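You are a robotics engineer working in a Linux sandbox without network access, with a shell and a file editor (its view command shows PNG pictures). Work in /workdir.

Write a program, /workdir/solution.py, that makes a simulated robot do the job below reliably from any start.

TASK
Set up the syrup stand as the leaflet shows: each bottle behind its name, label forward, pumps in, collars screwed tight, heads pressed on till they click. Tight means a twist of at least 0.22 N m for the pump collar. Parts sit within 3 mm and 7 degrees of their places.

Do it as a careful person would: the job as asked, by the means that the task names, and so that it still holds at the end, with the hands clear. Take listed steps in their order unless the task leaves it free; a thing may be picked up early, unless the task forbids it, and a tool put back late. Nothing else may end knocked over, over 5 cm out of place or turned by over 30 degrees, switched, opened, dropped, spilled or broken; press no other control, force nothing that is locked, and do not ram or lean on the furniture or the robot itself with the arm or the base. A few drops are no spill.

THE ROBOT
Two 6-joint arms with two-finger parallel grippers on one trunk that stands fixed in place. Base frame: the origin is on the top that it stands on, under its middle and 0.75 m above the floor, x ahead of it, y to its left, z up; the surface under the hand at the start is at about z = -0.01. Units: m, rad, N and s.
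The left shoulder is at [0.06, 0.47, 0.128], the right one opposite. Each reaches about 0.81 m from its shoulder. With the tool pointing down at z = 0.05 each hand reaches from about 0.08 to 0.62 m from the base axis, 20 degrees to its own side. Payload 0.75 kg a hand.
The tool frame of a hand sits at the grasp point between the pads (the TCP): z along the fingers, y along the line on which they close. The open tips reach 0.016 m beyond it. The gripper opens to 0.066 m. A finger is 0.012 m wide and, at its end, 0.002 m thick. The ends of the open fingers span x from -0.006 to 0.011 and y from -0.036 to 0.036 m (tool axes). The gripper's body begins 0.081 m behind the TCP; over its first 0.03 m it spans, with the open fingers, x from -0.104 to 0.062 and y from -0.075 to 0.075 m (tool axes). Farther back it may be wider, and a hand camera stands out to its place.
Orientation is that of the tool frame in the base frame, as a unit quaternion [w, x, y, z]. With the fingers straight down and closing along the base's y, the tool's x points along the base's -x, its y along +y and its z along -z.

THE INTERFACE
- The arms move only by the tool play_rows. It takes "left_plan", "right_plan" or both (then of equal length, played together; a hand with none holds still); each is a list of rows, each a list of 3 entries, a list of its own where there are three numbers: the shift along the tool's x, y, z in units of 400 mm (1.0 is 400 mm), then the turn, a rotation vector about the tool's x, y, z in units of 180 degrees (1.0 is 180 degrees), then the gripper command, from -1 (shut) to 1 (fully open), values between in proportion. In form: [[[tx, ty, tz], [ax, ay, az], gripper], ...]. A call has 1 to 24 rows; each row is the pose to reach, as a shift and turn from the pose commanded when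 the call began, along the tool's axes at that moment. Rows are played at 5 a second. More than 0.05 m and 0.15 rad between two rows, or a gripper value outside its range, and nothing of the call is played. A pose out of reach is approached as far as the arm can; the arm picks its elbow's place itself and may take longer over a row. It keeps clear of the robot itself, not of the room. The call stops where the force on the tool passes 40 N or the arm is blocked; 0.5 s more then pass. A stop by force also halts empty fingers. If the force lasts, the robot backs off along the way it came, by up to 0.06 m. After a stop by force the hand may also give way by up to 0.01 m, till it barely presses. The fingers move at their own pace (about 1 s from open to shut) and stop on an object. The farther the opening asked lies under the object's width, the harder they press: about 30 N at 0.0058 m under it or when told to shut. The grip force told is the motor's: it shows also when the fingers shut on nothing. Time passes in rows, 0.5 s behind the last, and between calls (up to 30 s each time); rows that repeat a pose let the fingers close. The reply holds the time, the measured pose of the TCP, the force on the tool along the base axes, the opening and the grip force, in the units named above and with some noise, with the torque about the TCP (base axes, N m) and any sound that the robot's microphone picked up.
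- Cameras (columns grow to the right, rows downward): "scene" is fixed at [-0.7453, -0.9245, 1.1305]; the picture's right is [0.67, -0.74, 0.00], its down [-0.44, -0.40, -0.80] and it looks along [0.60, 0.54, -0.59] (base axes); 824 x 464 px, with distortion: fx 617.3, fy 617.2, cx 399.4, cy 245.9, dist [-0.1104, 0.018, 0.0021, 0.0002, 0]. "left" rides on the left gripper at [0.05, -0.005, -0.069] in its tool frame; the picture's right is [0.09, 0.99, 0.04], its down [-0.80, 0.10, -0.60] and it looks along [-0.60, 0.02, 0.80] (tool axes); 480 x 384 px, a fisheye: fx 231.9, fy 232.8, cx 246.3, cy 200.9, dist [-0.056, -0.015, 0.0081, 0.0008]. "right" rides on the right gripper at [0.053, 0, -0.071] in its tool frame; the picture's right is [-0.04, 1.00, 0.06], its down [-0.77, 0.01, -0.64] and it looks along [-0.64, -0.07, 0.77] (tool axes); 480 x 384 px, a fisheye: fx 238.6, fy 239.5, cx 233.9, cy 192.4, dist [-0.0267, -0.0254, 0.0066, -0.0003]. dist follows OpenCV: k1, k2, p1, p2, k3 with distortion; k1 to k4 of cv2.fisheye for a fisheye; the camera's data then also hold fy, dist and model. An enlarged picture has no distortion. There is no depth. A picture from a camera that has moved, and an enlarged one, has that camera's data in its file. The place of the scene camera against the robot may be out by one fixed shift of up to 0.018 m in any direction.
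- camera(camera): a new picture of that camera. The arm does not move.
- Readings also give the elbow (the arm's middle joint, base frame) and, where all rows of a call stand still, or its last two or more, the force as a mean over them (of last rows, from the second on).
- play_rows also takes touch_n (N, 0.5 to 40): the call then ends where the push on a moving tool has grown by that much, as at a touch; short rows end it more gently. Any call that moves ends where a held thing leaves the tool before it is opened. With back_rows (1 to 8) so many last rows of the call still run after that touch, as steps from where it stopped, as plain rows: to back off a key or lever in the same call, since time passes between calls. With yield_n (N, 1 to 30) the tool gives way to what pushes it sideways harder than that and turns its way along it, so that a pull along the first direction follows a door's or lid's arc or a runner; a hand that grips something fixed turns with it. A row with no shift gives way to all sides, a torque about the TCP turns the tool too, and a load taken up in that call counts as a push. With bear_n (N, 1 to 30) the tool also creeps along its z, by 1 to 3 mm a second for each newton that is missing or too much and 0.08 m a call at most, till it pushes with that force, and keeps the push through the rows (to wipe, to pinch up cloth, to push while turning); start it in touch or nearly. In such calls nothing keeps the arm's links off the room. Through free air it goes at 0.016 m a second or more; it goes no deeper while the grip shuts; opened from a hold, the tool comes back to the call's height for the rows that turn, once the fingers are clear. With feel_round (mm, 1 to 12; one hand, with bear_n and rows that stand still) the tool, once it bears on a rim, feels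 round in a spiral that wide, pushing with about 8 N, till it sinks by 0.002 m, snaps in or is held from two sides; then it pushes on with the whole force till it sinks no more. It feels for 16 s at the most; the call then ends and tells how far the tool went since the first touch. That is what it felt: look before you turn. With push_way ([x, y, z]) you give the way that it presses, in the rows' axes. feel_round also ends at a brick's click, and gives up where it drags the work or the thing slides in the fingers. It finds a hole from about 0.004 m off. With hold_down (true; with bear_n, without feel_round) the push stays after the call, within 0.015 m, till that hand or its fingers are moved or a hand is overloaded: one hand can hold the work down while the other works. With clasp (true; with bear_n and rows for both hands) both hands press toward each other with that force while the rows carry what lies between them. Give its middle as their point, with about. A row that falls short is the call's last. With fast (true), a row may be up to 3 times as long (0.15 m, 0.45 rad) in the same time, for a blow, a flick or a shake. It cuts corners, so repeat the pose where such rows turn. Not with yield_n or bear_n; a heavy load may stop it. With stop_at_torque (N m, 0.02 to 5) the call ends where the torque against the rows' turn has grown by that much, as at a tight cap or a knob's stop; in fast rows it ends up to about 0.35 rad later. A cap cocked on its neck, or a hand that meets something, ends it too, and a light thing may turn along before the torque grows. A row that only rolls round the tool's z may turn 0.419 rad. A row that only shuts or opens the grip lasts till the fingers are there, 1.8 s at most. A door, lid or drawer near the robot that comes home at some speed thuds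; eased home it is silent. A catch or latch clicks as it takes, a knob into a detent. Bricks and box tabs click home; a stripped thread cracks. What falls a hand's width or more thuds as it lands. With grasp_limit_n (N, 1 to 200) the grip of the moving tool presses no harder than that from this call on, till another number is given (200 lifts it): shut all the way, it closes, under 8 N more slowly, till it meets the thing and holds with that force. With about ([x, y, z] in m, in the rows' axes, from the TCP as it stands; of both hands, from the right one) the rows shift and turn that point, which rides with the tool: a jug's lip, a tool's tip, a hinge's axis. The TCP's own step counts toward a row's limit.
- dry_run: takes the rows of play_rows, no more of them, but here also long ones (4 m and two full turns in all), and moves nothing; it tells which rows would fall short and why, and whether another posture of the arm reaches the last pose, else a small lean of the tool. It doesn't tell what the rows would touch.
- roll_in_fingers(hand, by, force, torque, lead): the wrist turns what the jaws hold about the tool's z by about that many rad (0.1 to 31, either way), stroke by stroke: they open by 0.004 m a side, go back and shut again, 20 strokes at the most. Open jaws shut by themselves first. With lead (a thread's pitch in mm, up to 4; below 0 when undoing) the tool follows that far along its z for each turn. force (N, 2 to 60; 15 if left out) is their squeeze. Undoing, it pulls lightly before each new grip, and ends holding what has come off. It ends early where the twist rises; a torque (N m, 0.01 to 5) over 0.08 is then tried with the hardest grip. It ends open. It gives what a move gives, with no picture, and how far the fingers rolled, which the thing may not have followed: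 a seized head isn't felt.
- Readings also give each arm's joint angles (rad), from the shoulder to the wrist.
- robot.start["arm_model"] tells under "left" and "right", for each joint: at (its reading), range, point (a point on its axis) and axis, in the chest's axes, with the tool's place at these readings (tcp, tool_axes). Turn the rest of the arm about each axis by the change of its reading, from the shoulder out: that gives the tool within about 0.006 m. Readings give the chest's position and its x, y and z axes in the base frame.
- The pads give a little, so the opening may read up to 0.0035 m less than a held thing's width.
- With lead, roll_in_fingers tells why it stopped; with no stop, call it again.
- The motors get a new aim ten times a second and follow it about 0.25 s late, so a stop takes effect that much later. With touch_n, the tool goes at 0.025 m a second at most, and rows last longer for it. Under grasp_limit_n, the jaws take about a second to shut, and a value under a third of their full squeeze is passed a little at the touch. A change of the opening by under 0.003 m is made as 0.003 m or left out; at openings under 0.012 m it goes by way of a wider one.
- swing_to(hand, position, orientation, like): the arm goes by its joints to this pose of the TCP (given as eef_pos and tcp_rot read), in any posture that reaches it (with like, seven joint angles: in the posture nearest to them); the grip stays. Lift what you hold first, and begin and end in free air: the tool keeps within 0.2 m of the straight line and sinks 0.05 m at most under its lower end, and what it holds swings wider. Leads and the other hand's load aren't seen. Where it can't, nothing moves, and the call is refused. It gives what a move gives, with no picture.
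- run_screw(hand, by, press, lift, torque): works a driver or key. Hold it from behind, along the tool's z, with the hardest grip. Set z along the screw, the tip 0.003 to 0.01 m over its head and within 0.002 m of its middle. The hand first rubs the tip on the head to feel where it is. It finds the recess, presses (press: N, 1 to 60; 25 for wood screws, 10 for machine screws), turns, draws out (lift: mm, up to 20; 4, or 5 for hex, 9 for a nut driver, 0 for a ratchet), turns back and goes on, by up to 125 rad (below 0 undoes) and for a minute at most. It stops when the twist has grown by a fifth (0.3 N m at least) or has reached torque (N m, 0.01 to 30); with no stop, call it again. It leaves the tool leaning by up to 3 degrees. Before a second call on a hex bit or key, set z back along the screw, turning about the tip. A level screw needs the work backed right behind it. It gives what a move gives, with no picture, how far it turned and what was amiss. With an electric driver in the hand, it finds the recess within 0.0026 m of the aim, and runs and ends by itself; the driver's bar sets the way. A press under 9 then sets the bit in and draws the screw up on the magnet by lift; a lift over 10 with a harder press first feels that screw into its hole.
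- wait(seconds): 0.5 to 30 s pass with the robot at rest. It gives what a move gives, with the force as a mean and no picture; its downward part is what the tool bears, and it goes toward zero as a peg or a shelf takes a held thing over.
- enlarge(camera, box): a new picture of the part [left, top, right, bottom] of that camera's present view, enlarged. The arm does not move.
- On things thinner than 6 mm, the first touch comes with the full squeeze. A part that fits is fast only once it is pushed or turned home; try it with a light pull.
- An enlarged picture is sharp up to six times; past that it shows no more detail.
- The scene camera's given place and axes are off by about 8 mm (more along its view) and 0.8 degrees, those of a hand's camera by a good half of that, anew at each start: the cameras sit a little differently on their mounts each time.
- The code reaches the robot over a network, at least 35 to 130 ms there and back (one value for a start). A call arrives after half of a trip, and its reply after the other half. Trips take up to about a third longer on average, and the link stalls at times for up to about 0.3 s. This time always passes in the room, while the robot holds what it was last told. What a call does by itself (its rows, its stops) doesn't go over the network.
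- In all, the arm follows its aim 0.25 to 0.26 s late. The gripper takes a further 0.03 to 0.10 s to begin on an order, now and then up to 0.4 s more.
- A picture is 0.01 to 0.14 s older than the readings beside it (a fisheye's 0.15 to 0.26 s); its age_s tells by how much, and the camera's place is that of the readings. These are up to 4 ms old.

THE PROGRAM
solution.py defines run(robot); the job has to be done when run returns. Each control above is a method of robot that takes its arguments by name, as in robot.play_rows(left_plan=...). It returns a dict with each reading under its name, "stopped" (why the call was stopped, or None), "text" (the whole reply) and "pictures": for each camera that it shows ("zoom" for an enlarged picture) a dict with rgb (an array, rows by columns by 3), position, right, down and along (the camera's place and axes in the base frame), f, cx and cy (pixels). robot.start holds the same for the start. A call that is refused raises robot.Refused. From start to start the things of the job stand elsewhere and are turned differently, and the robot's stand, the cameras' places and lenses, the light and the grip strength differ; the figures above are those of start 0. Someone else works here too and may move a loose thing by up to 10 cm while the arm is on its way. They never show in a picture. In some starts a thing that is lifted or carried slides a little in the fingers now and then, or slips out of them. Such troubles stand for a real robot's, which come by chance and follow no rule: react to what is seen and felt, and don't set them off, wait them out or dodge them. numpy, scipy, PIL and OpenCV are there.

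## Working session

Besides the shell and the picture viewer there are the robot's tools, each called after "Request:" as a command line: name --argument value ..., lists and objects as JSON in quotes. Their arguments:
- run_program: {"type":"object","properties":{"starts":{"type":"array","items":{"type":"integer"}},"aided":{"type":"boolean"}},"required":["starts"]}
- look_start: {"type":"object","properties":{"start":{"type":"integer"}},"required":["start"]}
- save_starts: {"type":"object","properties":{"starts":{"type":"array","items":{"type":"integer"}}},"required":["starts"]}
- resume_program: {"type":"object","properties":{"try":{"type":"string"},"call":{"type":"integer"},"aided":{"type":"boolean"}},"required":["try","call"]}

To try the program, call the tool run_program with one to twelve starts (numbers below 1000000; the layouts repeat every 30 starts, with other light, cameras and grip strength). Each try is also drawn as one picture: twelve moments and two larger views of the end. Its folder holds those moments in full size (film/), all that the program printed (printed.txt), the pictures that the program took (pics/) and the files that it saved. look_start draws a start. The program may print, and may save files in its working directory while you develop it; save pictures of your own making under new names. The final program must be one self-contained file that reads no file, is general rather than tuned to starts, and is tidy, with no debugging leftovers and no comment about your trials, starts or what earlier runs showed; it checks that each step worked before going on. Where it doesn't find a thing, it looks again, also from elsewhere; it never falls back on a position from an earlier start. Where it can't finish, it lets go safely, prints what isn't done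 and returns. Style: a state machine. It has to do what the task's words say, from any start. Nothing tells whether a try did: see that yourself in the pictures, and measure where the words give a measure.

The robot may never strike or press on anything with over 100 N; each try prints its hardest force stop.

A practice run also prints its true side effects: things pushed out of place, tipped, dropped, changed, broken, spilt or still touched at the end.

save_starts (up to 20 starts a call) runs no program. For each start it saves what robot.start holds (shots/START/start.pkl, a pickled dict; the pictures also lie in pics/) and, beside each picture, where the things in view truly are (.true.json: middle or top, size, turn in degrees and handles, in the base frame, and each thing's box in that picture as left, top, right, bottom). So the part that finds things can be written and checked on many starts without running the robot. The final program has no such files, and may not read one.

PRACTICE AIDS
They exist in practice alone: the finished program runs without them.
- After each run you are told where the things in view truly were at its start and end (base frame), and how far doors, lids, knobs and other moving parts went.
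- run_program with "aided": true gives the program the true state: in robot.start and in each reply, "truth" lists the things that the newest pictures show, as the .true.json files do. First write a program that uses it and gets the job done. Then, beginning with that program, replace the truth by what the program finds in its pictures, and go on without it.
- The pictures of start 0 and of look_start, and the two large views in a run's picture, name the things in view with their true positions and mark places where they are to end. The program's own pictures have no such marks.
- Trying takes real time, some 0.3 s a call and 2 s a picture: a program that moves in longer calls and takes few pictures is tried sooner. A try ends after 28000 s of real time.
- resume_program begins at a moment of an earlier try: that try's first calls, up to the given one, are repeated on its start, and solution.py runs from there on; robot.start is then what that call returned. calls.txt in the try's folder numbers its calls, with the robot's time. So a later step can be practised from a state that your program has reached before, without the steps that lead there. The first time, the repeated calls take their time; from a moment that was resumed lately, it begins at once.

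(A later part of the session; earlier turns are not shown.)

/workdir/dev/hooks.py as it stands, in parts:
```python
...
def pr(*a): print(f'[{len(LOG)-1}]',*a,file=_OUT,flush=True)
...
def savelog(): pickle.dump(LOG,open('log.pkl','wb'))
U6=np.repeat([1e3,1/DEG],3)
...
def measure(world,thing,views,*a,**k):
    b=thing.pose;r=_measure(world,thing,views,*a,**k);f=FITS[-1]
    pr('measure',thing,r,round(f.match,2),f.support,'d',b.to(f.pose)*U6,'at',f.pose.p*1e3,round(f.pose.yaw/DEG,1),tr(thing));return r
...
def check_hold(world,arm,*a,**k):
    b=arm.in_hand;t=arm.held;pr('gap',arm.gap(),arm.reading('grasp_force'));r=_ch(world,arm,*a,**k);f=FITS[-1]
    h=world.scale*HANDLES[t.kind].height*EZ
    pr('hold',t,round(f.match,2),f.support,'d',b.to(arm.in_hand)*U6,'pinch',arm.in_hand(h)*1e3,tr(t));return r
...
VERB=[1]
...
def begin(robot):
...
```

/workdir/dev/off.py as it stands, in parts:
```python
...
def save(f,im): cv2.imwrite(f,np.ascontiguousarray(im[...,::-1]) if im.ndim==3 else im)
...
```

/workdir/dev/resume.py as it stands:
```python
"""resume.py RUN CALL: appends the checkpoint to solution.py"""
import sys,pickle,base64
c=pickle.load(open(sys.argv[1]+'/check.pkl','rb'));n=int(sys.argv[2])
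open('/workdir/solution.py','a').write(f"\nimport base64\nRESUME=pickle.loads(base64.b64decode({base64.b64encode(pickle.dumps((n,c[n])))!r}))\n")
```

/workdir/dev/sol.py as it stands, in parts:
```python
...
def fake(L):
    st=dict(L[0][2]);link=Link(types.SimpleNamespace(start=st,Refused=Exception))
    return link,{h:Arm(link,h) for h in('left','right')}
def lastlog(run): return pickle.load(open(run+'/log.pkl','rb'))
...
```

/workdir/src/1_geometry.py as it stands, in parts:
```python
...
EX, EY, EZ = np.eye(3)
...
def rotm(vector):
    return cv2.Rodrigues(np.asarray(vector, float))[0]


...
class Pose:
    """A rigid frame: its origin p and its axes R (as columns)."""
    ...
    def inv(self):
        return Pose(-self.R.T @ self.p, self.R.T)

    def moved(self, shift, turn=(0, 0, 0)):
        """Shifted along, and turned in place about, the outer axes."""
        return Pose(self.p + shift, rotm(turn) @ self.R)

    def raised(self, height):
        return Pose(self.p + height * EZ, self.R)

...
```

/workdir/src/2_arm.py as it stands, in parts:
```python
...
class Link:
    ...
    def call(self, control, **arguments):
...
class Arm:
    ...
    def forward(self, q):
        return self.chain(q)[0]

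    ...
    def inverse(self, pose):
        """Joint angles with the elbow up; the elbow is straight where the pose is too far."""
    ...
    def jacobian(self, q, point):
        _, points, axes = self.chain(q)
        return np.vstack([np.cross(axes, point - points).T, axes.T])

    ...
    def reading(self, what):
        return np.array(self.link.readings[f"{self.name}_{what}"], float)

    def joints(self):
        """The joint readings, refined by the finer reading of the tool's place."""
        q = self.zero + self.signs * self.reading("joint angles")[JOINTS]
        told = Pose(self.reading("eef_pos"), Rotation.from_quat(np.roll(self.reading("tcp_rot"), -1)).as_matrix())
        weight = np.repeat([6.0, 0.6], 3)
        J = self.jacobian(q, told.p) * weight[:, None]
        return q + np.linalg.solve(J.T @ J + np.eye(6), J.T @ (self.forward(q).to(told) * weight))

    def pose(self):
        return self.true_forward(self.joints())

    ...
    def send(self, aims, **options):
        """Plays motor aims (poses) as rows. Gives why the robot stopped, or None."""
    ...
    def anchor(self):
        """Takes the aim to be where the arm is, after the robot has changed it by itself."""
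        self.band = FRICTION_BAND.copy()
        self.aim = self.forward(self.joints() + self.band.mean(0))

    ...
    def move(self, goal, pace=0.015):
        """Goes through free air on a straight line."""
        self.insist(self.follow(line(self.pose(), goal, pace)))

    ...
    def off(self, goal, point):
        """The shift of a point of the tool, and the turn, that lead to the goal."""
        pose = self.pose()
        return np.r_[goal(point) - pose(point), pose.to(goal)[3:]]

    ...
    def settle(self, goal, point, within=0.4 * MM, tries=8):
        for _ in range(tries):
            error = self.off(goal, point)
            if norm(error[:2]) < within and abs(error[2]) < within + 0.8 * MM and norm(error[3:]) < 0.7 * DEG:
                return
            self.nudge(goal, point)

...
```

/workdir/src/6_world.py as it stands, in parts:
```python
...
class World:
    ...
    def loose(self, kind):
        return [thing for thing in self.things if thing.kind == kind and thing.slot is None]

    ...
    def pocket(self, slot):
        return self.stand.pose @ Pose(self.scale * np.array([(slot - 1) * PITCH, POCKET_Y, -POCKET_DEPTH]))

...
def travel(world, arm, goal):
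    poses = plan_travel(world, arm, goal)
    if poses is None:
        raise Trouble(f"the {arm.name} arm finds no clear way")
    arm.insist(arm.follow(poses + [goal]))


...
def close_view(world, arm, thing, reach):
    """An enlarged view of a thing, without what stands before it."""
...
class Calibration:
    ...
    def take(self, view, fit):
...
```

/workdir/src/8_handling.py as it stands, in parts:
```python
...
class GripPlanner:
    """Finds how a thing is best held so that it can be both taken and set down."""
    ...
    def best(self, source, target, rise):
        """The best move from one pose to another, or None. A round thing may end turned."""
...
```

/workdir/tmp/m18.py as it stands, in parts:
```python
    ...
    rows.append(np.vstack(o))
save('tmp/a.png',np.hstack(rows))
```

```bash
cd /workdir && cat > sq <<'EOF'
#!/bin/bash
# squeeze log lines
sed -E 's/ +/ /g; s/\[ /[/g; s/ \]/]/g; s/(^|[^0-9])0\./\1./g; s/np\.float64//g' | cut -c1-${1:-190}
EOF
chmod +x sq; cat runs/013_start0/out.txt | ./sq; grep -v nudge runs/013_start16/out.txt | ./sq 110
```

```text
[61] CHECKPOINT 61 calibrated 10 127.4
[109] measure vanilla bottle True .75 44 d [1.98 .33 -1.38 -.11 .07 42.29] at [171.98 132.33 -11.11] 42.3 ([.169, .133, .046], -138.0, [-.01, .103])
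[109] label {2: 1.41}
[111] measure cherry bottle True .93 54 d [.38 1.63 1.25 -.31 -.07 13.3] at [426.38 295.63 -8.49] 13.3 ([.423, .297, .046], 12.0, [-.01, .103])
[111] label {2: -.07, 3: -.04}
[113] measure cherry bottle True .82 47 d [.26 -1.2 -1.34 .03 -.02 -.95] at [426.65 294.43 -9.83] 12.3 ([.423, .297, .046], 12.0, [-.01, .103])
[113] label {0: 1.24, 3: -.02}
[115] measure mint bottle True .86 49 d [2.41 -1.77 .67 -.19 -.11 -1.02] at [458.41 146.23 -9.07] -1.0 ([.455, .148, .046], -90.0, [-.01, .103])
[115] label {2: .0, 3: .99}
[117] measure collar True .88 61 d [.85 2.14 .18 .05 .19 -.] at [238.85 14.14 -9.56] -.0 ([.236, .015, -.002], -126.0, [-.01, .006])
[119] measure collar True .81 56 d [-.21 -.02 .09 .06 .21 -.] at [251.79 107.98 -9.64] -.0 ([.248, .109, -.002], -18.0, [-.01, .006])
[121] measure collar True .81 56 d [1.03 .15 .42 .13 .09 .] at [317.03 174.15 -9.32] .0 ([.313, .175, -.002], -119.0, [-.01, .006])
[124] measure head True .94 77 d [-.51 -.34 -1.48 .02 .19 -2.01] at [167.49 -166.34 -11.22] -98.0 ([.152, -.163, .0], -98.0, [-.01, .01])
[126] measure head True .94 72 d [.87 .84 -.83 -.04 -.08 1.81] at [266.87 -213.16 -10.56] 151.8 ([.271, -.2, .0], 152.0, [-.01, .01])
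[128] measure head True .93 77 d [-.3 .86 -.77 -.08 -.04 1.67] at [203.7 -115.14 -10.5] -100.3 ([.188, -.111, .0], -100.0, [-.01, .01])
[130] measure pump True .9 86 d [1.64 1.55 3.18 -.03 -.44 -.] at [336.75 -320.6 4.13] -33.0 ([.334, -.319, .071], -47.0, [.001, .142])
[131] measure pump True .88 82 d [.21 .64 3.63 .01 -.52 -.] at [378.21 -349.36 4.59] -33.0 ([.376, -.348, .071], 18.0, [.001, .142])
[132] measure pump True .93 91 d [-1.11 -.5 3.63 -.01 -.57 -.] at [419.77 -378.35 4.58] -33.0 ([.417, -.377, .071], -29.0, [.001, .142])
[132] ['stand', 'vanilla bottle', 'cherry bottle', 'mint bottle', 'collar', 'collar', 'collar', 'head', 'head', 'head', 'holder', 'pump', 'pump', 'pump']
[132] CHECKPOINT 132 surveyed 19 226.6
[132] MOVE mint bottle True .5135312529210754 left [-91.06 45.19 .13] [.35 -.12 -.]
[136] measure mint bottle True .84 43 d [-.68 .25 -.44 -.22 .27 1.31] at [457.73 146.48 -9.51] -89.7 ([.455, .148, .046], -90.0, [-.01, .103])
[138] nudge off [-.66 1.08 -1.26 .2 -.26 -.35] z 118.5 F [-1.9 .8 -2.8]
[140] nudge off [.25 -.39 -.2 -.41 .19 .04] z 47.1 F [.8 .1 1.6]
[141] gap .0477 29.8
[142] hold mint bottle .87 47 d [.67 .27 1.65 .09 2.57 -.04] pinch [2.42 .36 13.48] ([.454, .148, .046], -90.0, [-.01, .103])
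[143] gap .0477 29.9
[144] hold mint bottle .33 18 d [. . . . . .] pinch [2.42 .36 13.48] ([.451, .15, .058], -90.0, [.001, .115])
[145] gap .0477 29.8
[146] hold mint bottle .87 47 d [.18 .15 -.14 -.38 -.01 -.13] pinch [2.6 .35 13.34] ([.348, -.115, .084], -103.0, [.027, .141])
[147] measure stand True .96 103 d [-.72 .4 -.19 .29 -.12 -.12] at [358.81 -42.85 20.21] -102.4 ([.357, -.042, .005], -102.0, [-.01, .02])
[148] nudge off [.57 -.54 1.29 -.32 -.03 -.04] z 22.5 F [-3.2 3.7 -1.3]
[149] nudge off [1.06 1.65 -.2 .33 .01 .24] z 24.0 F [.4 -1.1 -1.5]
[150] nudge off [1.53 -.04 1.37 -.07 -.2 .21] z 22.4 F [6. -8.4 -3.5]
[151] nudge off [.45 -.89 2.26 -.35 -.19 -.15] z 21.5 F [2.2 -3. -4.3]
[152] nudge off [-.88 .05 -.72 .1 .05 .11] z 24.5 F [-1. -.3 -7.]
[153] nudge off [-1.37 .11 -.38 . .04 -.2] z 24.2 F [6.6 -6.5 -5.]
[154] nudge off [1.95 -1.24 2.3 -.26 -.37 .3] z 21.5 F [2.2 -4.2 -5.5]
[155] nudge off [-.91 -.34 .64 -.16 .02 -.21] z 23.2 F [.2 -1.1 -5.6]
[156] nudge off [-.31 .29 -.97 .18 .22 .13] z 22.1 F [-1.5 2. -2.]
[157] nudge off [1. .04 -.61 -.15 -.14 -.24] z 20.8 F [-.9 3. -1.9]
[158] nudge off [1.02 -.27 .91 -.3 -.05 -.03] z 17.9 F [-3. 3.8 -1.3]
[159] nudge off [.22 .34 -.49 .12 -. .36] z 16.3 F [-2.9 2.7 -1.]
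[160] nudge off [.1 .41 -.68 .04 -.1 .19] z 15.0 F [-2.6 4.7 -2.7]
[161] nudge off [-1.15 .66 -1.14 .11 .12 .01] z 14.2 F [.9 -.4 -1.]
[162] nudge off [-.95 -.62 1.62 -.04 .02 -.14] z 10.5 F [1.1 -2.3 -.6]
[163] nudge off [-1.19 -.27 -1.8 .06 .17 -.15] z 10.3 F [1.3 -.1 -1.]
[164] nudge off [.56 .29 -.08 .08 .17 -.13] z 8.4 F [1.6 -.2 -1.6]
[165] nudge off [.41 -.14 .6 -.08 .05 -.17] z 5.8 F [-2.9 3.5 -1.7]
[166] nudge off [.54 -.33 .99 -.09 -.24 -.04] z 2.8 F [-6.3 6.3 -1.8]
[167] nudge off [.02 .11 -1.92 .07 .16 .25] z 2.8 F [-1.5 3. -1.9]
[168] nudge off [-.76 .31 1.63 -.01 .11 .06] z -.9 F [-1.3 3.3 -1.2]
[169] nudge off [-1.3 .96 -1.99 .14 .32 -.08] z -.9 F [1.3 -1.1 .7]
[170] nudge off [-.09 .19 -2. .25 -.06 .4] z -.9 F [-5.2 6.2 2.1]
[171] nudge off [-.14 .16 -2.02 .23 -.18 .27] z -.8 F [-.6 1.2 2.6]
[174] measure mint bottle True .81 39 d [-.75 .32 .39 -.42 .18 .01] at [350.17 -118.46 -.46] -102.7 ([.349, -.118, .056], -103.0, [-.001, .112])
[174] rel [-.61 .15 1.12 -.65 .36 -.26]
[174] CHECKPOINT 174 bottle 20 283.2
[174] MOVE cherry bottle True .8755655470413538 left [12.41 25.06 -.3] [.37 -.04 -.]
[178] measure cherry bottle True .88 59 d [.23 .22 .09 -.1 -.14 -.29] at [426.88 294.65 -9.74] 12.1 ([.423, .297, .046], 12.0, [-.01, .103])
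[181] nudge off [.37 .7 -.14 .22 -.14 .07] z 46.8 F [.9 -1.5 2.6]
[182] nudge off [-.35 -.53 .9 -.04 -.08 .16] z 45.8 F [.1 -.1 1.]
[183] nudge off [.6 -1.86 -.48 -.27 -.23 -.11] z 47.1 F [1.6 -.6 -3.3]
[184] nudge off [-.53 .04 -.82 .16 .3 -.38] z 47.5 F [-1.6 2.4 1.1]
[185] gap .0477 29.7
[186] hold cherry bottle .9 37 d [.36 .08 .16 -.31 .04 -.02] pinch [3.83 -.19 10.18] ([.423, .296, .047], 12.0, [-.01, .103])
[187] gap .0477 30.0
[188] hold cherry bottle .95 37 d [-.86 .57 .65 -.59 -1.42 -.04] pinch [4.24 -.14 10.26] ([.424, .294, .068], 12.0, [.012, .125])
[190] gap .0477 30.2
[191] hold cherry bottle .95 39 d [1.24 -.81 -1.12 .25 1.57 -1.08] pinch [4.07 -.29 9.78] ([.366, -.041, .08], -102.0, [.022, .138])
[192] measure stand True .91 104 d [.28 -.05 .07 -.06 -.2 .17] at [359.09 -42.9 20.28] -102.3 ([.357, -.042, .005], -102.0, [-.01, .02])
[193] nudge off [1.46 .28 3.97 -1.32 -.62 -.15] z 20.3 F [2.9 -3.4 -3.6]
[194] nudge off [-.51 -.31 6.27 -.85 -.6 .06] z 18.0 F [8.5 -10.7 -3.9]
[195] nudge off [-.92 -.63 .15 -.34 -.11 .12] z 24.2 F [9.4 -10.3 -3.1]
[196] nudge off [.54 -.26 .46 -.09 -.34 .19] z 23.9 F [8.4 -10.4 -3.7]
[197] nudge off [.45 -.11 .28 -.07 -.43 -.19] z 24.0 F [4.7 -5.4 -5.]
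[198] nudge off [-1.15 -.51 .5 -.22 .27 .35] z 23.8 F [1.8 -1.6 -5.7]
[199] nudge off [-.31 -.28 .34 -.2 -.06 -.08] z 24.0 F [4.2 -7. -4.8]
[200] nudge off [.63 .47 -1.13 -.1 -.05 -.12] z 25.5 F [7.8 -8.5 -4.3]
[201] nudge off [-.27 .94 -.83 .08 .17 -.1] z 24.3 F [3.4 -4.4 -1.4]
[202] nudge off [.86 -.8 2.83 -.15 .02 .11] z 19.5 F [.2 -1. -2.4]
[203] nudge off [.53 -.86 .35 -.34 -.1 .15] z 17.1 F [-6.8 8.2 -3.9]
[204] nudge off [-.74 .19 -2.82 .18 -.33 -.24] z 17.9 F [-2.6 4. .6]
[205] nudge off [-.99 .36 -1.87 .29 -.25 -.46] z 17.8 F [1.8 -.3 8.5]
[206] nudge off [-.88 .09 -1.84 .1 -.04 -.28] z 17.6 F [-4.4 6.3 3.8]
[206] TROUBLE the bottle doesn't go in
[63] CHECKPOINT 63 calibrated 10 145.4
[111] measure vanilla bottle True .92 55 d [-.79 -.34 -.53 .01 -.34 -3.84] at [297.21 313.66 2.83] -3.8 ([.303
[111] label {2: -.01, 3: -.02}
[113] measure vanilla bottle True .9 53 d [1.43 .26 1.48 .66 .06 1.23] at [298.63 313.92 4.31] -2.6 ([.303, .3
[113] label {0: -.0, 3: -.01}
[115] measure cherry bottle True .84 48 d [.72 4.36 .31 . -.14 -2.89] at [380.72 210.36 3.67] -2.9 ([.385, .21
[115] label {2: .01, 3: 1.3}
[117] measure mint bottle True .74 59 d [1.34 .56 .6 -.32 -. 20.84] at [195.34 144.56 3.96] 20.8 ([.199, .146,
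[117] label {2: .03}
[119] measure mint bottle True .85 68 d [1.02 -.69 -.21 .48 -.11 -.54] at [196.37 143.87 3.75] 20.3 ([.199, .1
[119] label {3: 1.13}
[121] measure collar True .82 56 d [1.09 -.48 .17 .43 .38 -.] at [279.09 75.52 3.53] -.0 ([.282, .077, .007], 
[123] measure collar True .84 58 d [1.18 -1.21 1.37 .49 .33 -.] at [279.18 .79 4.73] -.0 ([.282, .003, .007], 
[126] measure collar True .81 56 d [-.34 2.3 1.33 -.21 .01 -.] at [183.66 -147.7 4.69] -.0 ([.187, -.148, .007
[128] measure head True .96 74 d [.26 1.95 .34 -.02 -.13 .96] at [252.26 -52.05 3.7] -65.0 ([.243, -.058, .01]
[131] measure head True .95 73 d [.87 3.94 .16 -.03 .07 2.09] at [292.87 159.94 3.52] -27.9 ([.29, .149, .01],
[134] measure head True .95 75 d [1.63 2.13 -.31 -.09 .01 -.45] at [299.63 -41.87 3.05] 89.5 ([.317, -.042, .0
[136] measure pump True .85 82 d [.81 -.38 2.45 .04 -.2 .] at [338.09 -259.9 16.96] -18.0 ([.343, -.26, .084],
[137] measure pump True .91 85 d [.59 .63 2.34 .07 -.29 .] at [388.59 -275.37 16.85] -18.0 ([.394, -.275, .084
[138] measure pump True .91 90 d [.36 1.5 2.4 .05 -.35 -.] at [439.08 -290.98 16.91] -18.0 ([.445, -.291, .084
[138] ['stand', 'vanilla bottle', 'cherry bottle', 'mint bottle', 'collar', 'collar', 'collar', 'head', 'head'
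[138] CHECKPOINT 138 surveyed 20 262.8
[138] MOVE mint bottle True .7727135802469132 right [110.37 35.09 -.22] [.42 -.06 .01]
[141] measure mint bottle False .5 28 d [1.17 .1 .15 -.34 .11 -.29] at [197.54 143.97 3.9] -70.0 ([.199, .146,
[141] TROUBLE the mint bottle is not where it was
```

```bash
cd /workdir && cat > tmp/j1.py <<'EOF'
import sys; sys.path.insert(0,'dev')
from sol import *
def joints_log(run):
    L=lastlog(run);link,A=fake(L);out=[]
    for n,(c,kw,r) in enumerate(L):
        if c!='play_rows': continue
        h='left' if 'left_plan' in kw else 'right';a=A[h];q0=a.joints();a0=a.inverse(a.aim);t0=link.readings['time_s']
        aims=[a.aim@Pose(np.array(w[0])*.4,rotm(np.array(w[1])*np.pi)) for w in kw[h+'_plan']]
        a.aim=aims[-1];link.readings=r
        out.append(dict(n=n,h=h,q0=q0,q=a.joints(),a0=a0,a=a.inverse(a.aim),rows=len(aims),dt=r['time_s']-t0,W=np.r_[a.reading('contact_force'),a.reading('ft_torque')],arm=a,path=[a.inverse(x) for x in aims]))
    return out
if __name__=='__main__':
    np.set_printoptions(precision=1,formatter={'float':lambda x:f'{x:5.1f}'})
    for d in joints_log(sys.argv[1]):
        if int(sys.argv[2])<=d['n']<=int(sys.argv[3]):
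            a=d['arm'];tau=a.jacobian(d['q'],a.forward(d['q']).p).T@d['W']
            print(d['n'],' | '.join(f"{np.clip((d['a']-d['a0'])[j]*1e3,-99,99):.1f} {np.clip((d['q']-d['q0'])[j]*1e3,-99,99):.1f} {(d['a']-d['q'])[j]*1e3:.1f}" for j in (0,1,2,3,4)))
EOF
python3 tmp/j1.py runs/013_start0 145 168;python3 tmp/j1.py runs/013_start0 190 203
```

```text
145 -99.0 -99.0 -1.9 | 99.0 99.0 -1.9 | -99.0 -99.0 -7.2 | 99.0 99.0 -22.2 | -4.9 4.2 -12.1
148 1.0 -0.2 -0.7 | 6.4 7.0 -2.4 | 0.2 2.0 -9.1 | -7.6 -5.0 -24.8 | -10.0 -10.2 -11.9
149 1.2 0.1 0.5 | -8.2 0.7 -11.3 | -5.2 -0.7 -13.6 | -4.6 -13.7 -15.7 | -0.2 -2.1 -10.0
150 1.7 0.6 1.6 | -19.4 0.2 -30.9 | 5.9 1.9 -9.6 | 7.3 4.6 -13.0 | 5.2 3.9 -8.7
151 1.0 0.2 2.3 | -1.7 0.1 -32.7 | -6.8 0.4 -16.7 | 2.4 7.1 -17.6 | -3.5 -2.5 -9.7
152 0.4 2.3 0.4 | -1.8 -0.8 -33.7 | -7.1 -5.3 -18.5 | -4.3 -5.0 -16.8 | 1.1 3.1 -11.7
153 -3.0 -0.6 -2.0 | -0.5 0.2 -34.3 | 11.5 0.0 -7.1 | 1.9 3.5 -18.5 | -1.7 -3.4 -10.0
154 -1.1 -0.8 -2.3 | -0.7 0.5 -35.6 | 2.3 6.7 -11.5 | -1.3 -5.2 -14.6 | 5.8 6.5 -10.7
155 -0.1 -0.0 -2.4 | -1.7 -0.5 -36.7 | -10.1 -4.6 -16.9 | 3.0 7.4 -19.0 | -5.8 -7.2 -9.3
156 -0.6 -0.2 -2.8 | 35.6 -0.5 -0.6 | 8.5 7.2 -15.6 | -5.7 -10.5 -14.2 | -2.0 -5.3 -6.0
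157 -0.2 -2.3 -0.7 | 2.6 0.7 1.3 | 0.8 1.2 -15.9 | 0.0 4.7 -18.9 | -0.9 -1.2 -5.7
158 2.6 -0.0 1.9 | 3.8 4.5 0.6 | 0.3 0.1 -15.8 | -4.5 -0.1 -23.3 | -1.5 -0.3 -6.9
159 1.7 3.1 0.5 | 3.4 4.8 -0.8 | 2.0 -0.2 -13.6 | -7.2 -13.4 -17.1 | -4.5 -0.1 -11.3
160 -1.0 -0.2 -0.2 | 0.8 2.1 -2.2 | 4.1 0.0 -9.5 | 2.2 0.2 -15.1 | -6.0 -2.2 -15.1
161 -0.8 0.1 -1.1 | 0.5 0.7 -2.4 | 4.8 1.8 -6.4 | 0.3 -0.0 -14.7 | -5.4 -6.5 -14.0
162 -0.8 0.5 -2.4 | 0.3 0.4 -2.5 | 4.9 10.6 -12.1 | -1.9 -3.8 -12.9 | -1.1 -6.9 -8.2
163 -1.6 -0.5 -3.5 | 3.1 -0.4 1.1 | 1.0 2.1 -13.2 | -7.4 -1.5 -18.7 | -2.3 -3.9 -6.6
164 -1.1 -3.0 -1.7 | 3.3 -0.1 4.5 | 0.4 7.1 -19.8 | -2.7 -4.2 -17.1 | 0.4 -6.7 0.5
165 3.3 0.5 1.1 | 4.7 4.2 4.9 | -6.7 -0.3 -26.2 | -2.3 0.0 -19.4 | 1.7 -0.5 2.7
166 1.2 2.0 0.3 | 4.4 6.5 2.8 | -0.9 -1.4 -25.7 | -4.6 -7.1 -17.0 | -2.1 2.4 -1.9
167 -0.8 -0.2 -0.2 | 2.8 0.3 5.2 | 4.9 0.2 -21.0 | -1.5 -1.2 -17.3 | -9.9 -2.0 -9.8
168 -0.2 0.2 -0.7 | 2.3 6.5 1.0 | 3.2 -0.4 -17.5 | -1.4 -2.0 -16.7 | -3.7 -5.4 -8.2
190 -6.8 -8.0 0.3 | 27.4 23.2 1.7 | 54.5 44.8 -7.9 | -14.4 -12.7 -12.3 | -59.8 -57.6 -15.3
193 8.3 4.6 3.9 | -29.0 -0.5 -26.8 | 24.2 23.7 -7.4 | -44.5 -44.6 -12.2 | -38.2 -38.8 -14.8
194 4.6 6.0 2.6 | -13.9 -1.7 -38.9 | 15.0 13.1 -5.4 | -8.2 -9.5 -10.9 | -10.9 -13.4 -12.3
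195 -1.5 0.4 0.6 | -15.4 -17.6 -36.7 | 9.0 13.4 -9.8 | -1.1 -0.1 -12.0 | -3.4 -7.2 -8.5
196 -1.7 0.2 -1.3 | -3.2 -3.0 -37.0 | 6.1 7.9 -11.6 | -2.0 -7.2 -6.8 | -5.7 -4.7 -9.5
197 -1.3 -0.0 -2.5 | -2.2 -0.6 -38.6 | 2.3 0.7 -10.0 | 5.7 0.2 -1.4 | -4.5 -1.8 -12.2
198 -1.4 -1.5 -2.4 | -1.9 -0.4 -40.1 | 2.1 0.1 -8.0 | 3.9 9.0 -6.4 | -3.2 -2.4 -13.1
199 -0.2 -0.0 -2.6 | -1.7 -0.1 -41.8 | 2.5 0.0 -5.5 | -5.7 -2.6 -9.5 | -1.3 0.7 -15.1
200 -0.1 -1.9 -0.8 | -1.6 -2.5 -40.8 | 2.3 0.1 -3.3 | -1.8 -0.2 -11.1 | -1.9 0.1 -17.0
201 3.9 0.3 2.8 | 21.3 -0.3 -19.2 | 4.2 5.2 -4.3 | -1.8 -0.3 -12.6 | -4.3 -8.8 -12.4
202 1.3 0.4 3.7 | 14.9 -0.1 -4.2 | 3.6 15.5 -16.3 | -2.2 -2.3 -12.5 | -0.3 -8.6 -4.2
203 0.9 0.5 4.1 | 3.8 6.7 -7.1 | 0.4 -5.1 -10.8 | -2.3 0.4 -15.2 | -6.1 2.5 -12.9
```

```bash
cd /workdir && cat > tmp/j2.py <<'EOF'
import sys; sys.path.insert(0,'tmp')
from j1 import *
try:
    import matplotlib; print('mpl')
except Exception as e: print(e)
def plot(series,w=420,h=260,title=''):
    im=np.full((h,w,3),255,np.uint8);X=np.concatenate([s[0] for s in series]);Y=np.concatenate([s[1] for s in series])
    f=lambda x,y:(int(30+(x-X.min())/(np.ptp(X)+1e-9)*(w-45)),int(h-20-(y-Y.min())/(np.ptp(Y)+1e-9)*(h-40)))
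    for k,(x,y,ln) in enumerate(series):
        c=[(200,0,0),(0,0,200),(0,150,0),(200,120,0),(150,0,150),(0,150,150)][k%6];P=[f(a,b) for a,b in zip(x,y)]
        for p in P: cv2.circle(im,p,2,c,-1)
        if ln: cv2.polylines(im,[np.array(P)],False,c,1,cv2.LINE_AA)
    cv2.putText(im,f'{title} x {X.min():.3g}..{X.max():.3g} y {Y.min():.3g}..{Y.max():.3g}',(5,12),0,.42,(0,0,0));cv2.rectangle(im,(0,0),(w-1,h-1),(0,0,0));return im
if __name__=='__main__':
    D=joints_log('runs/013_start0');ims=[]
    for d in D: a=d['arm'];d['tau']=a.jacobian(d['q'],a.forward(d['q']).p).T@d['W']
    for j in range(6):
        ims.append(plot([([1e3*(d['a']-d['q'])[j] for d in D if lo<=d['n']<=hi],[d['tau'][j] for d in D if lo<=d['n']<=hi],1) for lo,hi in((145,171),(190,206))],title=f'j{j}'))
    save('tmp/a.png',np.vstack([np.hstack(ims[:3]),np.hstack(ims[3:])]))
EOF
python3 tmp/j2.py; python3 - <<'EOF'
import pickle
L=pickle.load(open('/workdir/runs/013_start0/log.pkl','rb'));print(L[150][2]['text']);print({k:v for k,v in L[150][2].items() if k.startswith('left')})
EOF
```

```text
No module named 'matplotlib'
time_s: 253.5
left_eef_pos: [0.3515, -0.1079, 0.0902]
left_tcp_rot: [0.244, 0.718, 0.566, -0.324]
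left_contact_force: [6.0, -8.4, -3.5]
left_ft_torque: [0.05, 0.12, -0.12]
left_finger_gap: 0.0477
left_grasp_force: 30.0
left_joint angles: [0.922, 0.787, 0.0, 1.031, 0.824, 0.918, -1.269]
left_elbow: [0.2139, 0.267, 0.2979]
right_eef_pos: [0.2456, -0.4264, 0.2591]
right_tcp_rot: [-0.002, -0.074, 0.997, 0.023]
right_contact_force: [4.4, 0.2, 2.8]
right_ft_torque: [-0.01, -0.12, 0.03]
right_finger_gap: 0.066
right_grasp_force: 0.2
right_joint angles: [0.182, -0.552, 0.0, 1.976, 0.047, 1.717, 0.038]
right_elbow: [-0.0452, -0.4889, 0.415]
left joints allow a turn about the tool's z of: [1.745, -4.189]
chest position: [0.0002, 0.0, 0.128]
chest axes: [[1.0, 0.0, 0.0], [0.0, 1.0, 0.0], [0.0, 0.0, 1.0]]
{'left_eef_pos': [0.3515, -0.1079, 0.0902], 'left_tcp_rot': [0.244, 0.718, 0.566, -0.324], 'left_contact_force': [6.0, -8.4, -3.5], 'left_ft_torque': [0.05, 0.12, -0.12], 'left_finger_gap': 0.0477, 'left_grasp_force': 30.0, 'left_joint angles': [0.922, 0.787, 0.0, 1.031, 0.824, 0.918, -1.269], 'left_elbow': [0.2139, 0.267, 0.2979], "left joints allow a turn about the tool's z of": [1.745, -4.189]}
```

View /workdir/tmp/a.png

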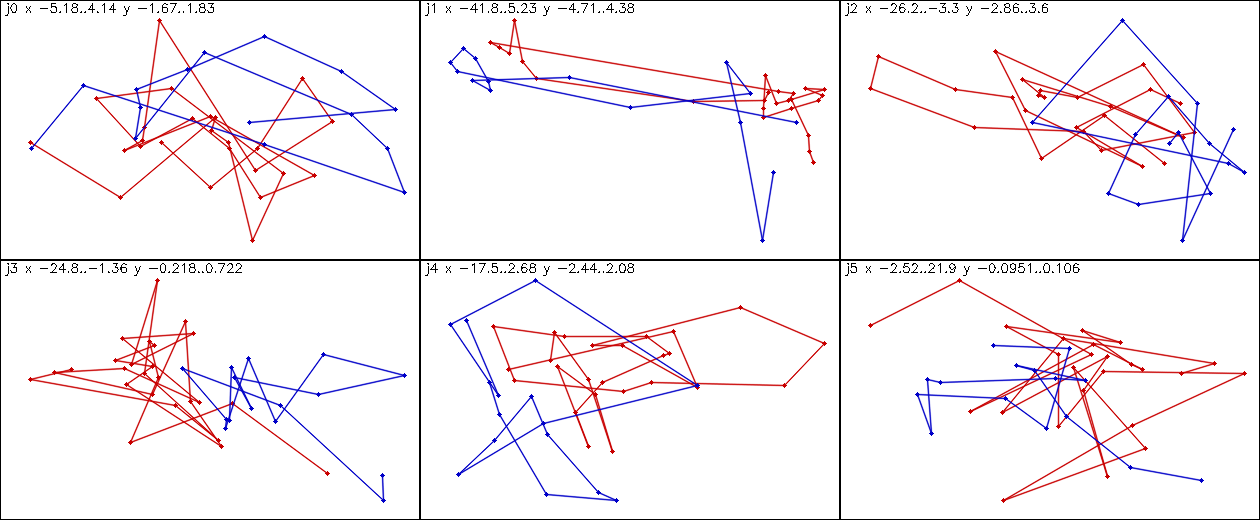

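```bash
cd /workdir && cat > dev/exp7.py <<'EOF'

def run(robot):
    link,arms,world=begin(robot);VERB[0]=0
    try:
        slot=1;b=[t for t in world.loose('bottle') if t.flavour==world.order[slot]][0]
        g=GripPlanner(world,arms,b);m=g.best(b.pose,world.pocket(slot),g.handle.rise_to);a=m.arm
        take(world,m);travel(world,a,world.pocket(1).raised(.06)@a.in_hand.inv())
        R=[]
        def rec(tag): R.append((tag,a.inverse(a.aim),a.joints(),a.reading('joint angles')))
        rec('a')
        for i in range(4): link.call('wait',seconds=.5);rec('wait')
        for i in range(8): a.send([a.aim]);rec('still')
        q=a.inverse(a.aim)
        for s,n in((1,30),(-1,45)):
            for i in range(n):
                q=q+s*1e-3*np.array([.5,1.5,1,1,1,1]);a.send([a.forward(q)]);rec('ramp')
        pickle.dump(R,open('R.pkl','wb'))
    except Trouble as e: pr('TROUBLE',e);print(e)
    finally: savelog()
EOF
./mk dev/hooks.py dev/exp7.py; python3 dev/resume.py runs/013_start0 174; sed -n '173,176p' runs/013_start0/calls.txt | cut -c1-100
```

```text
1596 solution.py
173 283.2 s play_rows
174 283.3 s enlarge
175 284.6 s play_rows
176 290.3 s play_rows
```

Request:
resume_program --try "013_start0" --call 174 --aided true

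```text
start 0: the program ran to its end; ended at 379 s after 101 calls; force stops 0; side effects: sy bottle1 is still touched; picture: runs/014_start0/film.png
truly, at the start (base frame, m): vanilla syrup bottle middle [0.169, 0.133, 0.046], turned -138.0 degrees; syrup pump middle [0.334, -0.319, 0.071], turned -47.0 degrees; cherry syrup bottle middle [0.423, 0.297, 0.046], turned 12.0 degrees; syrup pump middle [0.376, -0.348, 0.071], turned 18.0 degrees; mint syrup bottle middle [0.455, 0.148, 0.046], turned -90.0 degrees; syrup pump middle [0.417, -0.377, 0.071], turned -29.0 degrees; pump collar middle [0.313, 0.175, -0.002], turned -119.0 degrees; pump head middle [0.271, -0.2, 0.0], turned 152.0 degrees; pump collar middle [0.248, 0.109, -0.002], turned -18.0 degrees; pump head middle [0.188, -0.111, 0.0], turned -100.0 degrees; pump collar middle [0.236, 0.015, -0.002], turned -126.0 degrees; pump head middle [0.152, -0.163, 0.0], turned -98.0 degrees; pump holder middle [0.376, -0.348, 0.046], turned -35.0 degrees; syrup stand middle [0.357, -0.042, 0.005], turned -102.0 degrees; syrup stand leaflet middle [0.562, -0.066, 0.123], turned -100.0 degrees; wooden hopper lid middle [0.377, 0.405, 0.0], turned -111.0 degrees
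truly, at the end (base frame, m): vanilla syrup bottle middle [0.169, 0.133, 0.046], turned -138.0 degrees; syrup pump middle [0.334, -0.319, 0.071], turned -47.0 degrees; cherry syrup bottle middle [0.365, -0.052, 0.105], turned -102.0 degrees; syrup pump middle [0.376, -0.348, 0.071], turned 18.0 degrees; mint syrup bottle middle [0.349, -0.118, 0.056], turned -103.0 degrees; syrup pump middle [0.417, -0.377, 0.071], turned -29.0 degrees; pump collar middle [0.313, 0.175, -0.002], turned -119.0 degrees; pump head middle [0.271, -0.2, 0.0], turned 152.0 degrees; pump collar middle [0.248, 0.109, -0.002], turned -18.0 degrees; pump head middle [0.188, -0.111, 0.0], turned -100.0 degrees; pump collar middle [0.236, 0.015, -0.002], turned -126.0 degrees; pump head middle [0.152, -0.163, 0.0], turned -98.0 degrees; syrup stand middle [0.357, -0.042, 0.005], turned -102.0 degrees; syrup stand leaflet middle [0.562, -0.066, 0.123], turned -100.0 degrees; pump holder middle [0.376, -0.348, 0.046], turned -35.0 degrees; red tin middle [0.047, -0.619, 0.005], turned -81.0 degrees
```

```bash
cd /workdir; cat > tmp/j3.py <<'EOF'
import sys; sys.path.insert(0,'tmp')
from j2 import *
R=pickle.load(open(sys.argv[1]+'/R.pkl','rb'));A=np.array([r[1] for r in R])*1e3;Q=np.array([r[2] for r in R])*1e3;n=np.arange(len(R))
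ims=[plot([(n,A[:,j]-Q[0,j],1),(n,Q[:,j]-Q[0,j],1)],520,300,f'j{j}') for j in range(6)]
save('tmp/a.png',np.vstack([np.hstack(ims[:3]),np.hstack(ims[3:])]))
EOF
python3 tmp/j3.py runs/014_start0
```

```text
No module named 'matplotlib'
```

View /workdir/tmp/a.png

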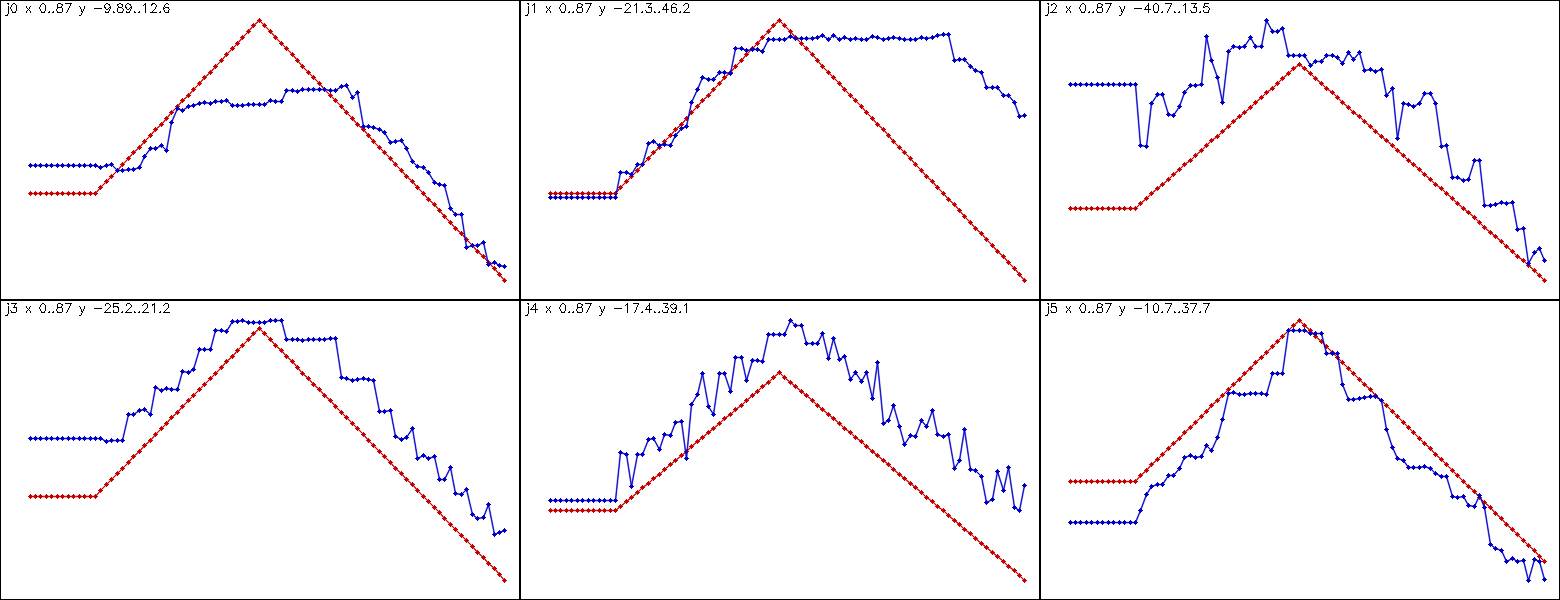

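```bash
cd /workdir && python3 - <<'EOF'
s=open('dev/exp7.py').read()
a=s.index("        for i in range(4): link.call");b=s.index("        pickle.dump(R")
s=s[:a]+'''        P=a.aim
        def G(i,d=.0003): return P.raised(d*(i%2+1))
        for i in range(12): a.send([G(i)]);rec('one');a.send([a.aim]);rec('thenstill')
        for i in range(14): a.send([G(i)]*3);rec('repeat')
        for i in range(14): a.send([a.aim.moved((G(i).p-a.aim.p)*s) for s in np.linspace(0,1,7)[1:]]);rec('six')
        for i in range(14): a.send([G(i,.00002)]);rec('tiny')
        for i in range(14): a.send([G(i)],touch_n=35);rec('touch')
        for i in range(14): a.send([P.moved(0,EZ*.001*(i%2))]);rec('rot')
        for i in range(14): a.send([G(i,.002)]);rec('2mm')
        for i in range(14): a.send([G(i,.002)]*3);rec('2mmrep')
        for i in range(14): a.send([a.aim.moved((G(i,.002).p-a.aim.p)*s) for s in np.linspace(0,1,13)[1:]]);rec('2mm12')
'''+s[b:]
open('dev/exp7.py','w').write(s)
EOF
./mk dev/hooks.py dev/exp7.py; python3 dev/resume.py runs/013_start0 174
```

```text
1601 solution.py
```

Request:
resume_program --try "013_start0" --call 174 --aided true

```text
start 0: the program ran to its end; ended at 470 s after 149 calls; force stops 0; side effects: sy bottle1 is still touched; picture: runs/015_start0/film.png
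truly, at the start (base frame, m): vanilla syrup bottle middle [0.169, 0.133, 0.046], turned -138.0 degrees; syrup pump middle [0.334, -0.319, 0.071], turned -47.0 degrees; cherry syrup bottle middle [0.423, 0.297, 0.046], turned 12.0 degrees; syrup pump middle [0.376, -0.348, 0.071], turned 18.0 degrees; mint syrup bottle middle [0.455, 0.148, 0.046], turned -90.0 degrees; syrup pump middle [0.417, -0.377, 0.071], turned -29.0 degrees; pump collar middle [0.313, 0.175, -0.002], turned -119.0 degrees; pump head middle [0.271, -0.2, 0.0], turned 152.0 degrees; pump collar middle [0.248, 0.109, -0.002], turned -18.0 degrees; pump head middle [0.188, -0.111, 0.0], turned -100.0 degrees; pump collar middle [0.236, 0.015, -0.002], turned -126.0 degrees; pump head middle [0.152, -0.163, 0.0], turned -98.0 degrees; pump holder middle [0.376, -0.348, 0.046], turned -35.0 degrees; syrup stand middle [0.357, -0.042, 0.005], turned -102.0 degrees; syrup stand leaflet middle [0.562, -0.066, 0.123], turned -100.0 degrees; wooden hopper lid middle [0.377, 0.405, 0.0], turned -111.0 degrees
truly, at the end (base frame, m): vanilla syrup bottle middle [0.169, 0.133, 0.046], turned -138.0 degrees; syrup pump middle [0.334, -0.319, 0.071], turned -47.0 degrees; cherry syrup bottle middle [0.366, -0.044, 0.106], turned -103.0 degrees; syrup pump middle [0.376, -0.348, 0.071], turned 18.0 degrees; mint syrup bottle middle [0.349, -0.118, 0.056], turned -103.0 degrees; syrup pump middle [0.417, -0.377, 0.071], turned -29.0 degrees; pump collar middle [0.313, 0.175, -0.002], turned -119.0 degrees; pump head middle [0.271, -0.2, 0.0], turned 152.0 degrees; pump collar middle [0.248, 0.109, -0.002], turned -18.0 degrees; pump head middle [0.188, -0.111, 0.0], turned -100.0 degrees; pump collar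 middle [0.236, 0.015, -0.002], turned -126.0 degrees; pump head middle [0.152, -0.163, 0.0], turned -98.0 degrees; syrup stand middle [0.357, -0.042, 0.005], turned -102.0 degrees; syrup stand leaflet middle [0.562, -0.066, 0.123], turned -100.0 degrees; pump holder middle [0.376, -0.348, 0.046], turned -35.0 degrees; red tin middle [0.047, -0.619, 0.005], turned -81.0 degrees
```

```bash
cd /workdir; cat > tmp/j4.py <<'EOF'
import sys,pickle,numpy as np
np.set_printoptions(precision=1,suppress=True,linewidth=200)
R=pickle.load(open(sys.argv[1]+'/R.pkl','rb'))
for t in dict.fromkeys(r[0] for r in R):
    l=np.array([r[1]-r[2] for r in R if r[0]==t])*1e3
    print(t,'std',np.sqrt((l[::2].var(0)+l[1::2].var(0))/2) if len(l)>3 else '','j4',l[:,4])
EOF
python3 tmp/j4.py runs/015_start0; grep TEXT runs/015_start0/out.txt | tail -2
```

```text
a std  j4 [-11.1]
one std [0.  0.  0.1 0.1 0.3 0.4] j4 [-10.1  -7.9  -8.9  -7.9  -8.9  -7.9  -8.9  -7.9  -8.9  -7.9  -8.9  -7.8]
thenstill std [0.  0.  0.1 0.1 0.3 0.4] j4 [-10.1  -7.9  -8.9  -7.9  -8.9  -7.9  -8.9  -7.9  -8.9  -7.9  -8.9  -7.8]
repeat std [0.  0.1 0.1 0.  0.1 0. ] j4 [-8.8 -7.9 -8.9 -7.9 -8.9 -7.9 -8.6 -7.7 -8.6 -7.7 -8.6 -7.7 -8.6 -7.7]
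six std [0.2 0.2 0.2 0.5 1.2 0.8] j4 [-8.6 -7.7 -8.8 -7.8 -8.8 -7.8 -8.8 -7.8 -8.8 -5.2 -6.1 -5.2 -6.1 -5.2]
tiny std [0. 0. 0. 0. 0. 0.] j4 [-7. -7. -7. -7. -7. -7. -7. -7. -7. -7. -7. -7. -7. -7.]
touch std [0.  0.2 0.6 0.1 0.7 0.3] j4 [-6.1 -5.2 -5.2 -3.6 -4.6 -3.3 -4.2 -3.3 -4.2 -3.3 -4.2 -3.3 -4.8 -3.9]
rot std [0.1 0.  0.  0.  0.  1.1] j4 [-5.1 -5.8 -5.1 -5.8 -5.1 -5.8 -5.1 -5.8 -5.1 -5.8 -5.1 -5.8 -5.1 -5.8]
2mm std [0.1 0.3 2.6 0.2 3.  1.5] j4 [  1.3  -1.4  -9.   -3.   -8.9  -3.   -9.4  -3.8 -10.3  -3.8  -9.4  -1.7  -6.7  -7.8]
2mmrep std [0.1 1.5 4.2 0.2 2.2 0.2] j4 [-14.   -9.1 -15.4 -11.  -17.3 -10.8 -17.3 -16.2 -21.1 -14.6 -19.2 -12.8 -18.9 -12.4]
2mm12 std [0.1 0.1 2.3 0.1 1.6 0.4] j4 [-18.9 -11.1 -18.7 -14.1 -19.1 -14.2 -16.9 -10.9 -17.  -10.7 -17.2 -10.7 -14.  -10.7]
```

```bash
cd /workdir && python3 - <<'EOF'
s=open('dev/exp7.py').read()
a=s.index("        P=a.aim");b=s.index("        pickle.dump(R")
s=s[:a]+'''        foot=a.in_hand.p;goal=world.pocket(1)@a.in_hand.inv()
        for d,rows in((.0002,1),(.0005,1),(.001,1),(.001,10),(.002,2)):
            a.move(goal.raised(.085));a.move(goal.raised(.07),.004);o=[]
            for i in range(14):
                a.send([a.aim.raised(-d*(k+1)/rows) for k in range(rows)]);o.append(a.pose()(foot)+EZ*d*i)
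            o=np.array(o)*1e3;pr('ramp',d,rows,'step std',np.diff(o,axis=0).std(0),'std',o.std(0))
        for off in([.002,0,0],[0,-.0025,0],[-.002,.002,0]):
            a.move(goal.raised(.04));check_hold(world,a);measure(world,world.stand,[close_view(world,a,world.stand,.005)],.008)
            foot=a.in_hand.p;goal=world.pocket(1)@a.in_hand.inv()
            a.move(goal.raised(.028).moved(off),.004);a.settle(goal.raised(.026).moved(off),foot,.001,3);pr('before',a.off(goal,foot)*U6,link.readings['time_s'])
            a.send([a.aim]*3,bear_n=6,feel_round=5,push_way=(a.aim.R.T@-EZ).tolist());pr('after',a.off(goal,foot)*U6,link.readings['time_s'],a.reading('contact_force'))
            a.anchor();a.send([a.aim]);pr('still',a.off(goal,foot)*U6,a.reading('contact_force'))
            a.move(a.pose().raised(.03),.005);pr('up',a.off(goal,foot)*U6,(a.inverse(a.aim)-a.joints())*1e3)
'''+s[b:]
open('dev/exp7.py','w').write(s)
EOF
./mk dev/hooks.py dev/exp7.py; python3 dev/resume.py runs/013_start0 174
```

```text
1603 solution.py
```

Request:
resume_program --try "013_start0" --call 174 --aided true

```text
start 0: the program ran to its end; ended at 484 s after 127 calls; force stops 0; side effects: sy bottle1 is still touched; picture: runs/016_start0/film.png
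truly, at the start (base frame, m): vanilla syrup bottle middle [0.169, 0.133, 0.046], turned -138.0 degrees; syrup pump middle [0.334, -0.319, 0.071], turned -47.0 degrees; cherry syrup bottle middle [0.423, 0.297, 0.046], turned 12.0 degrees; syrup pump middle [0.376, -0.348, 0.071], turned 18.0 degrees; mint syrup bottle middle [0.455, 0.148, 0.046], turned -90.0 degrees; syrup pump middle [0.417, -0.377, 0.071], turned -29.0 degrees; pump collar middle [0.313, 0.175, -0.002], turned -119.0 degrees; pump head middle [0.271, -0.2, 0.0], turned 152.0 degrees; pump collar middle [0.248, 0.109, -0.002], turned -18.0 degrees; pump head middle [0.188, -0.111, 0.0], turned -100.0 degrees; pump collar middle [0.236, 0.015, -0.002], turned -126.0 degrees; pump head middle [0.152, -0.163, 0.0], turned -98.0 degrees; pump holder middle [0.376, -0.348, 0.046], turned -35.0 degrees; syrup stand middle [0.357, -0.042, 0.005], turned -102.0 degrees; syrup stand leaflet middle [0.562, -0.066, 0.123], turned -100.0 degrees; wooden hopper lid middle [0.377, 0.405, 0.0], turned -111.0 degrees
truly, at the end (base frame, m): vanilla syrup bottle middle [0.169, 0.133, 0.046], turned -138.0 degrees; syrup pump middle [0.334, -0.319, 0.071], turned -47.0 degrees; cherry syrup bottle middle [0.379, -0.048, 0.081], turned -104.0 degrees; syrup pump middle [0.376, -0.348, 0.071], turned 18.0 degrees; mint syrup bottle middle [0.348, -0.118, 0.056], turned -102.0 degrees; syrup pump middle [0.417, -0.377, 0.071], turned -29.0 degrees; pump collar middle [0.313, 0.175, -0.002], turned -119.0 degrees; pump head middle [0.271, -0.2, 0.0], turned 152.0 degrees; pump collar middle [0.248, 0.109, -0.002], turned -18.0 degrees; pump head middle [0.188, -0.111, 0.0], turned -100.0 degrees; pump collar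 middle [0.236, 0.015, -0.002], turned -126.0 degrees; pump head middle [0.152, -0.163, 0.0], turned -98.0 degrees; syrup stand middle [0.357, -0.042, 0.005], turned -102.0 degrees; syrup stand leaflet middle [0.562, -0.066, 0.123], turned -100.0 degrees; pump holder middle [0.376, -0.348, 0.046], turned -35.0 degrees; red tin middle [0.047, -0.619, 0.005], turned -81.0 degrees
```

```bash
cd /workdir && tail -n +6 runs/016_start0/out.txt | ./sq 330
```

```text
[33] ramp .0002 1 step std [.11 .16 .24] std [.2 .26 .74]
[49] ramp .0005 1 step std [.38 .38 1.08] std [.43 .45 1.44]
[65] ramp .001 1 step std [.22 .35 .96] std [.2 .46 .97]
[81] ramp .001 10 step std [.24 .37 .78] std [.28 .35 .51]
[97] ramp .002 2 step std [.4 .55 1.25] std [.33 .5 1.09]
[98] gap .0477 29.9
[99] hold cherry bottle .89 34 d [-1.3 .46 .74 -1.39 -2.51 -1.65] pinch [5.25 -.38 9.95] ([.365, -.045, .093], -103.0, [.035, .151])
[100] measure stand True .92 110 d [.41 -.07 -.27 .01 -.21 .2] at [359.22 -42.92 19.94] -102.2 ([.357, -.042, .005], -102.0, [-.01, .02])
[104] before [-.43 -2.52 -24.63 -.54 -.45 .38] 415.3
[105] TEXT play_rows stopped in row 3 (left hand): it sank and bears again, or is held from two sides; the commanded pose is now the measured one ['the left tool went since the first touch: [-.0023, -.0063, -.009]', 'stopped in row 3 (left hand): it sank and bears again, or is held from two sides; the commanded pose is now the m
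[105] after [1.8 6.98 -9.24 1.3 -.86 .75] 424.2 [6.8 -10. 4.5]
[106] still [1.74 7.16 -9.12 1.33 -.85 .71] [6.6 -10.8 4.]
[107] up [1.58 2.19 -29.49 .13 -1.15 .63] [-1.3 -24.84 -18.35 -6.11 -9.22 -3.05]
[108] gap .0477 29.8
[109] hold cherry bottle .18 6 d [. . . . . .] pinch [5.25 -.38 9.95] ([.364, -.045, .085], -107.0, [.024, .147])
[110] measure stand True .81 90 d [-.06 . .03 -.08 .07 -.03] at [359.17 -42.91 19.97] -102.3 ([.357, -.042, .005], -102.0, [-.01, .02])
[114] before [.02 2.12 -25.51 -.04 -.08 -.02] 433.3
[115] TEXT play_rows None ['the left tool went since the first touch: [-.0014, -.0099, -.0085]']
[115] after [1.03 13.69 -2.25 .4 1.18 -2.65] 452.3 [-7.8 10.1 4.9]
[116] still [1.03 13.69 -2.25 .4 1.18 -2.65] [-6.8 9.2 7.3]
[117] up [-3.7 12.04 -22.77 -.1 1.29 -3.18] [-4.72 -36.02 -2.61 -4.7 -.69 -.04]
[118] gap .0477 29.9
[119] hold cherry bottle .39 14 d [. . . . . .] pinch [5.25 -.38 9.95] ([.367, -.043, .076], -107.0, [.016, .136])
[120] measure stand True .8 89 d [-.23 .06 .15 .03 .04 -.05] at [358.94 -42.86 20.12] -102.3 ([.357, -.042, .005], -102.0, [-.01, .02])
[124] before [2.74 -.1 -28.45 .26 -.1 .26] 461.8
[125] TEXT play_rows None ['the left tool went since the first touch: [.0008, -.008, -.0074]']
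[125] after [1.85 12.69 -3.03 2.06 -.59 -.7] 481.0 [-6.9 4.1 -1.1]
[126] still [1.85 12.6 -3.02 2.05 -.59 -.7] [-6.5 3.8 .8]
[127] up [-14.65 .27 -24.92 .98 -.43 -2.43] [-28.27 -31.04 -4.88 -11.66 -11.41 .15]
```

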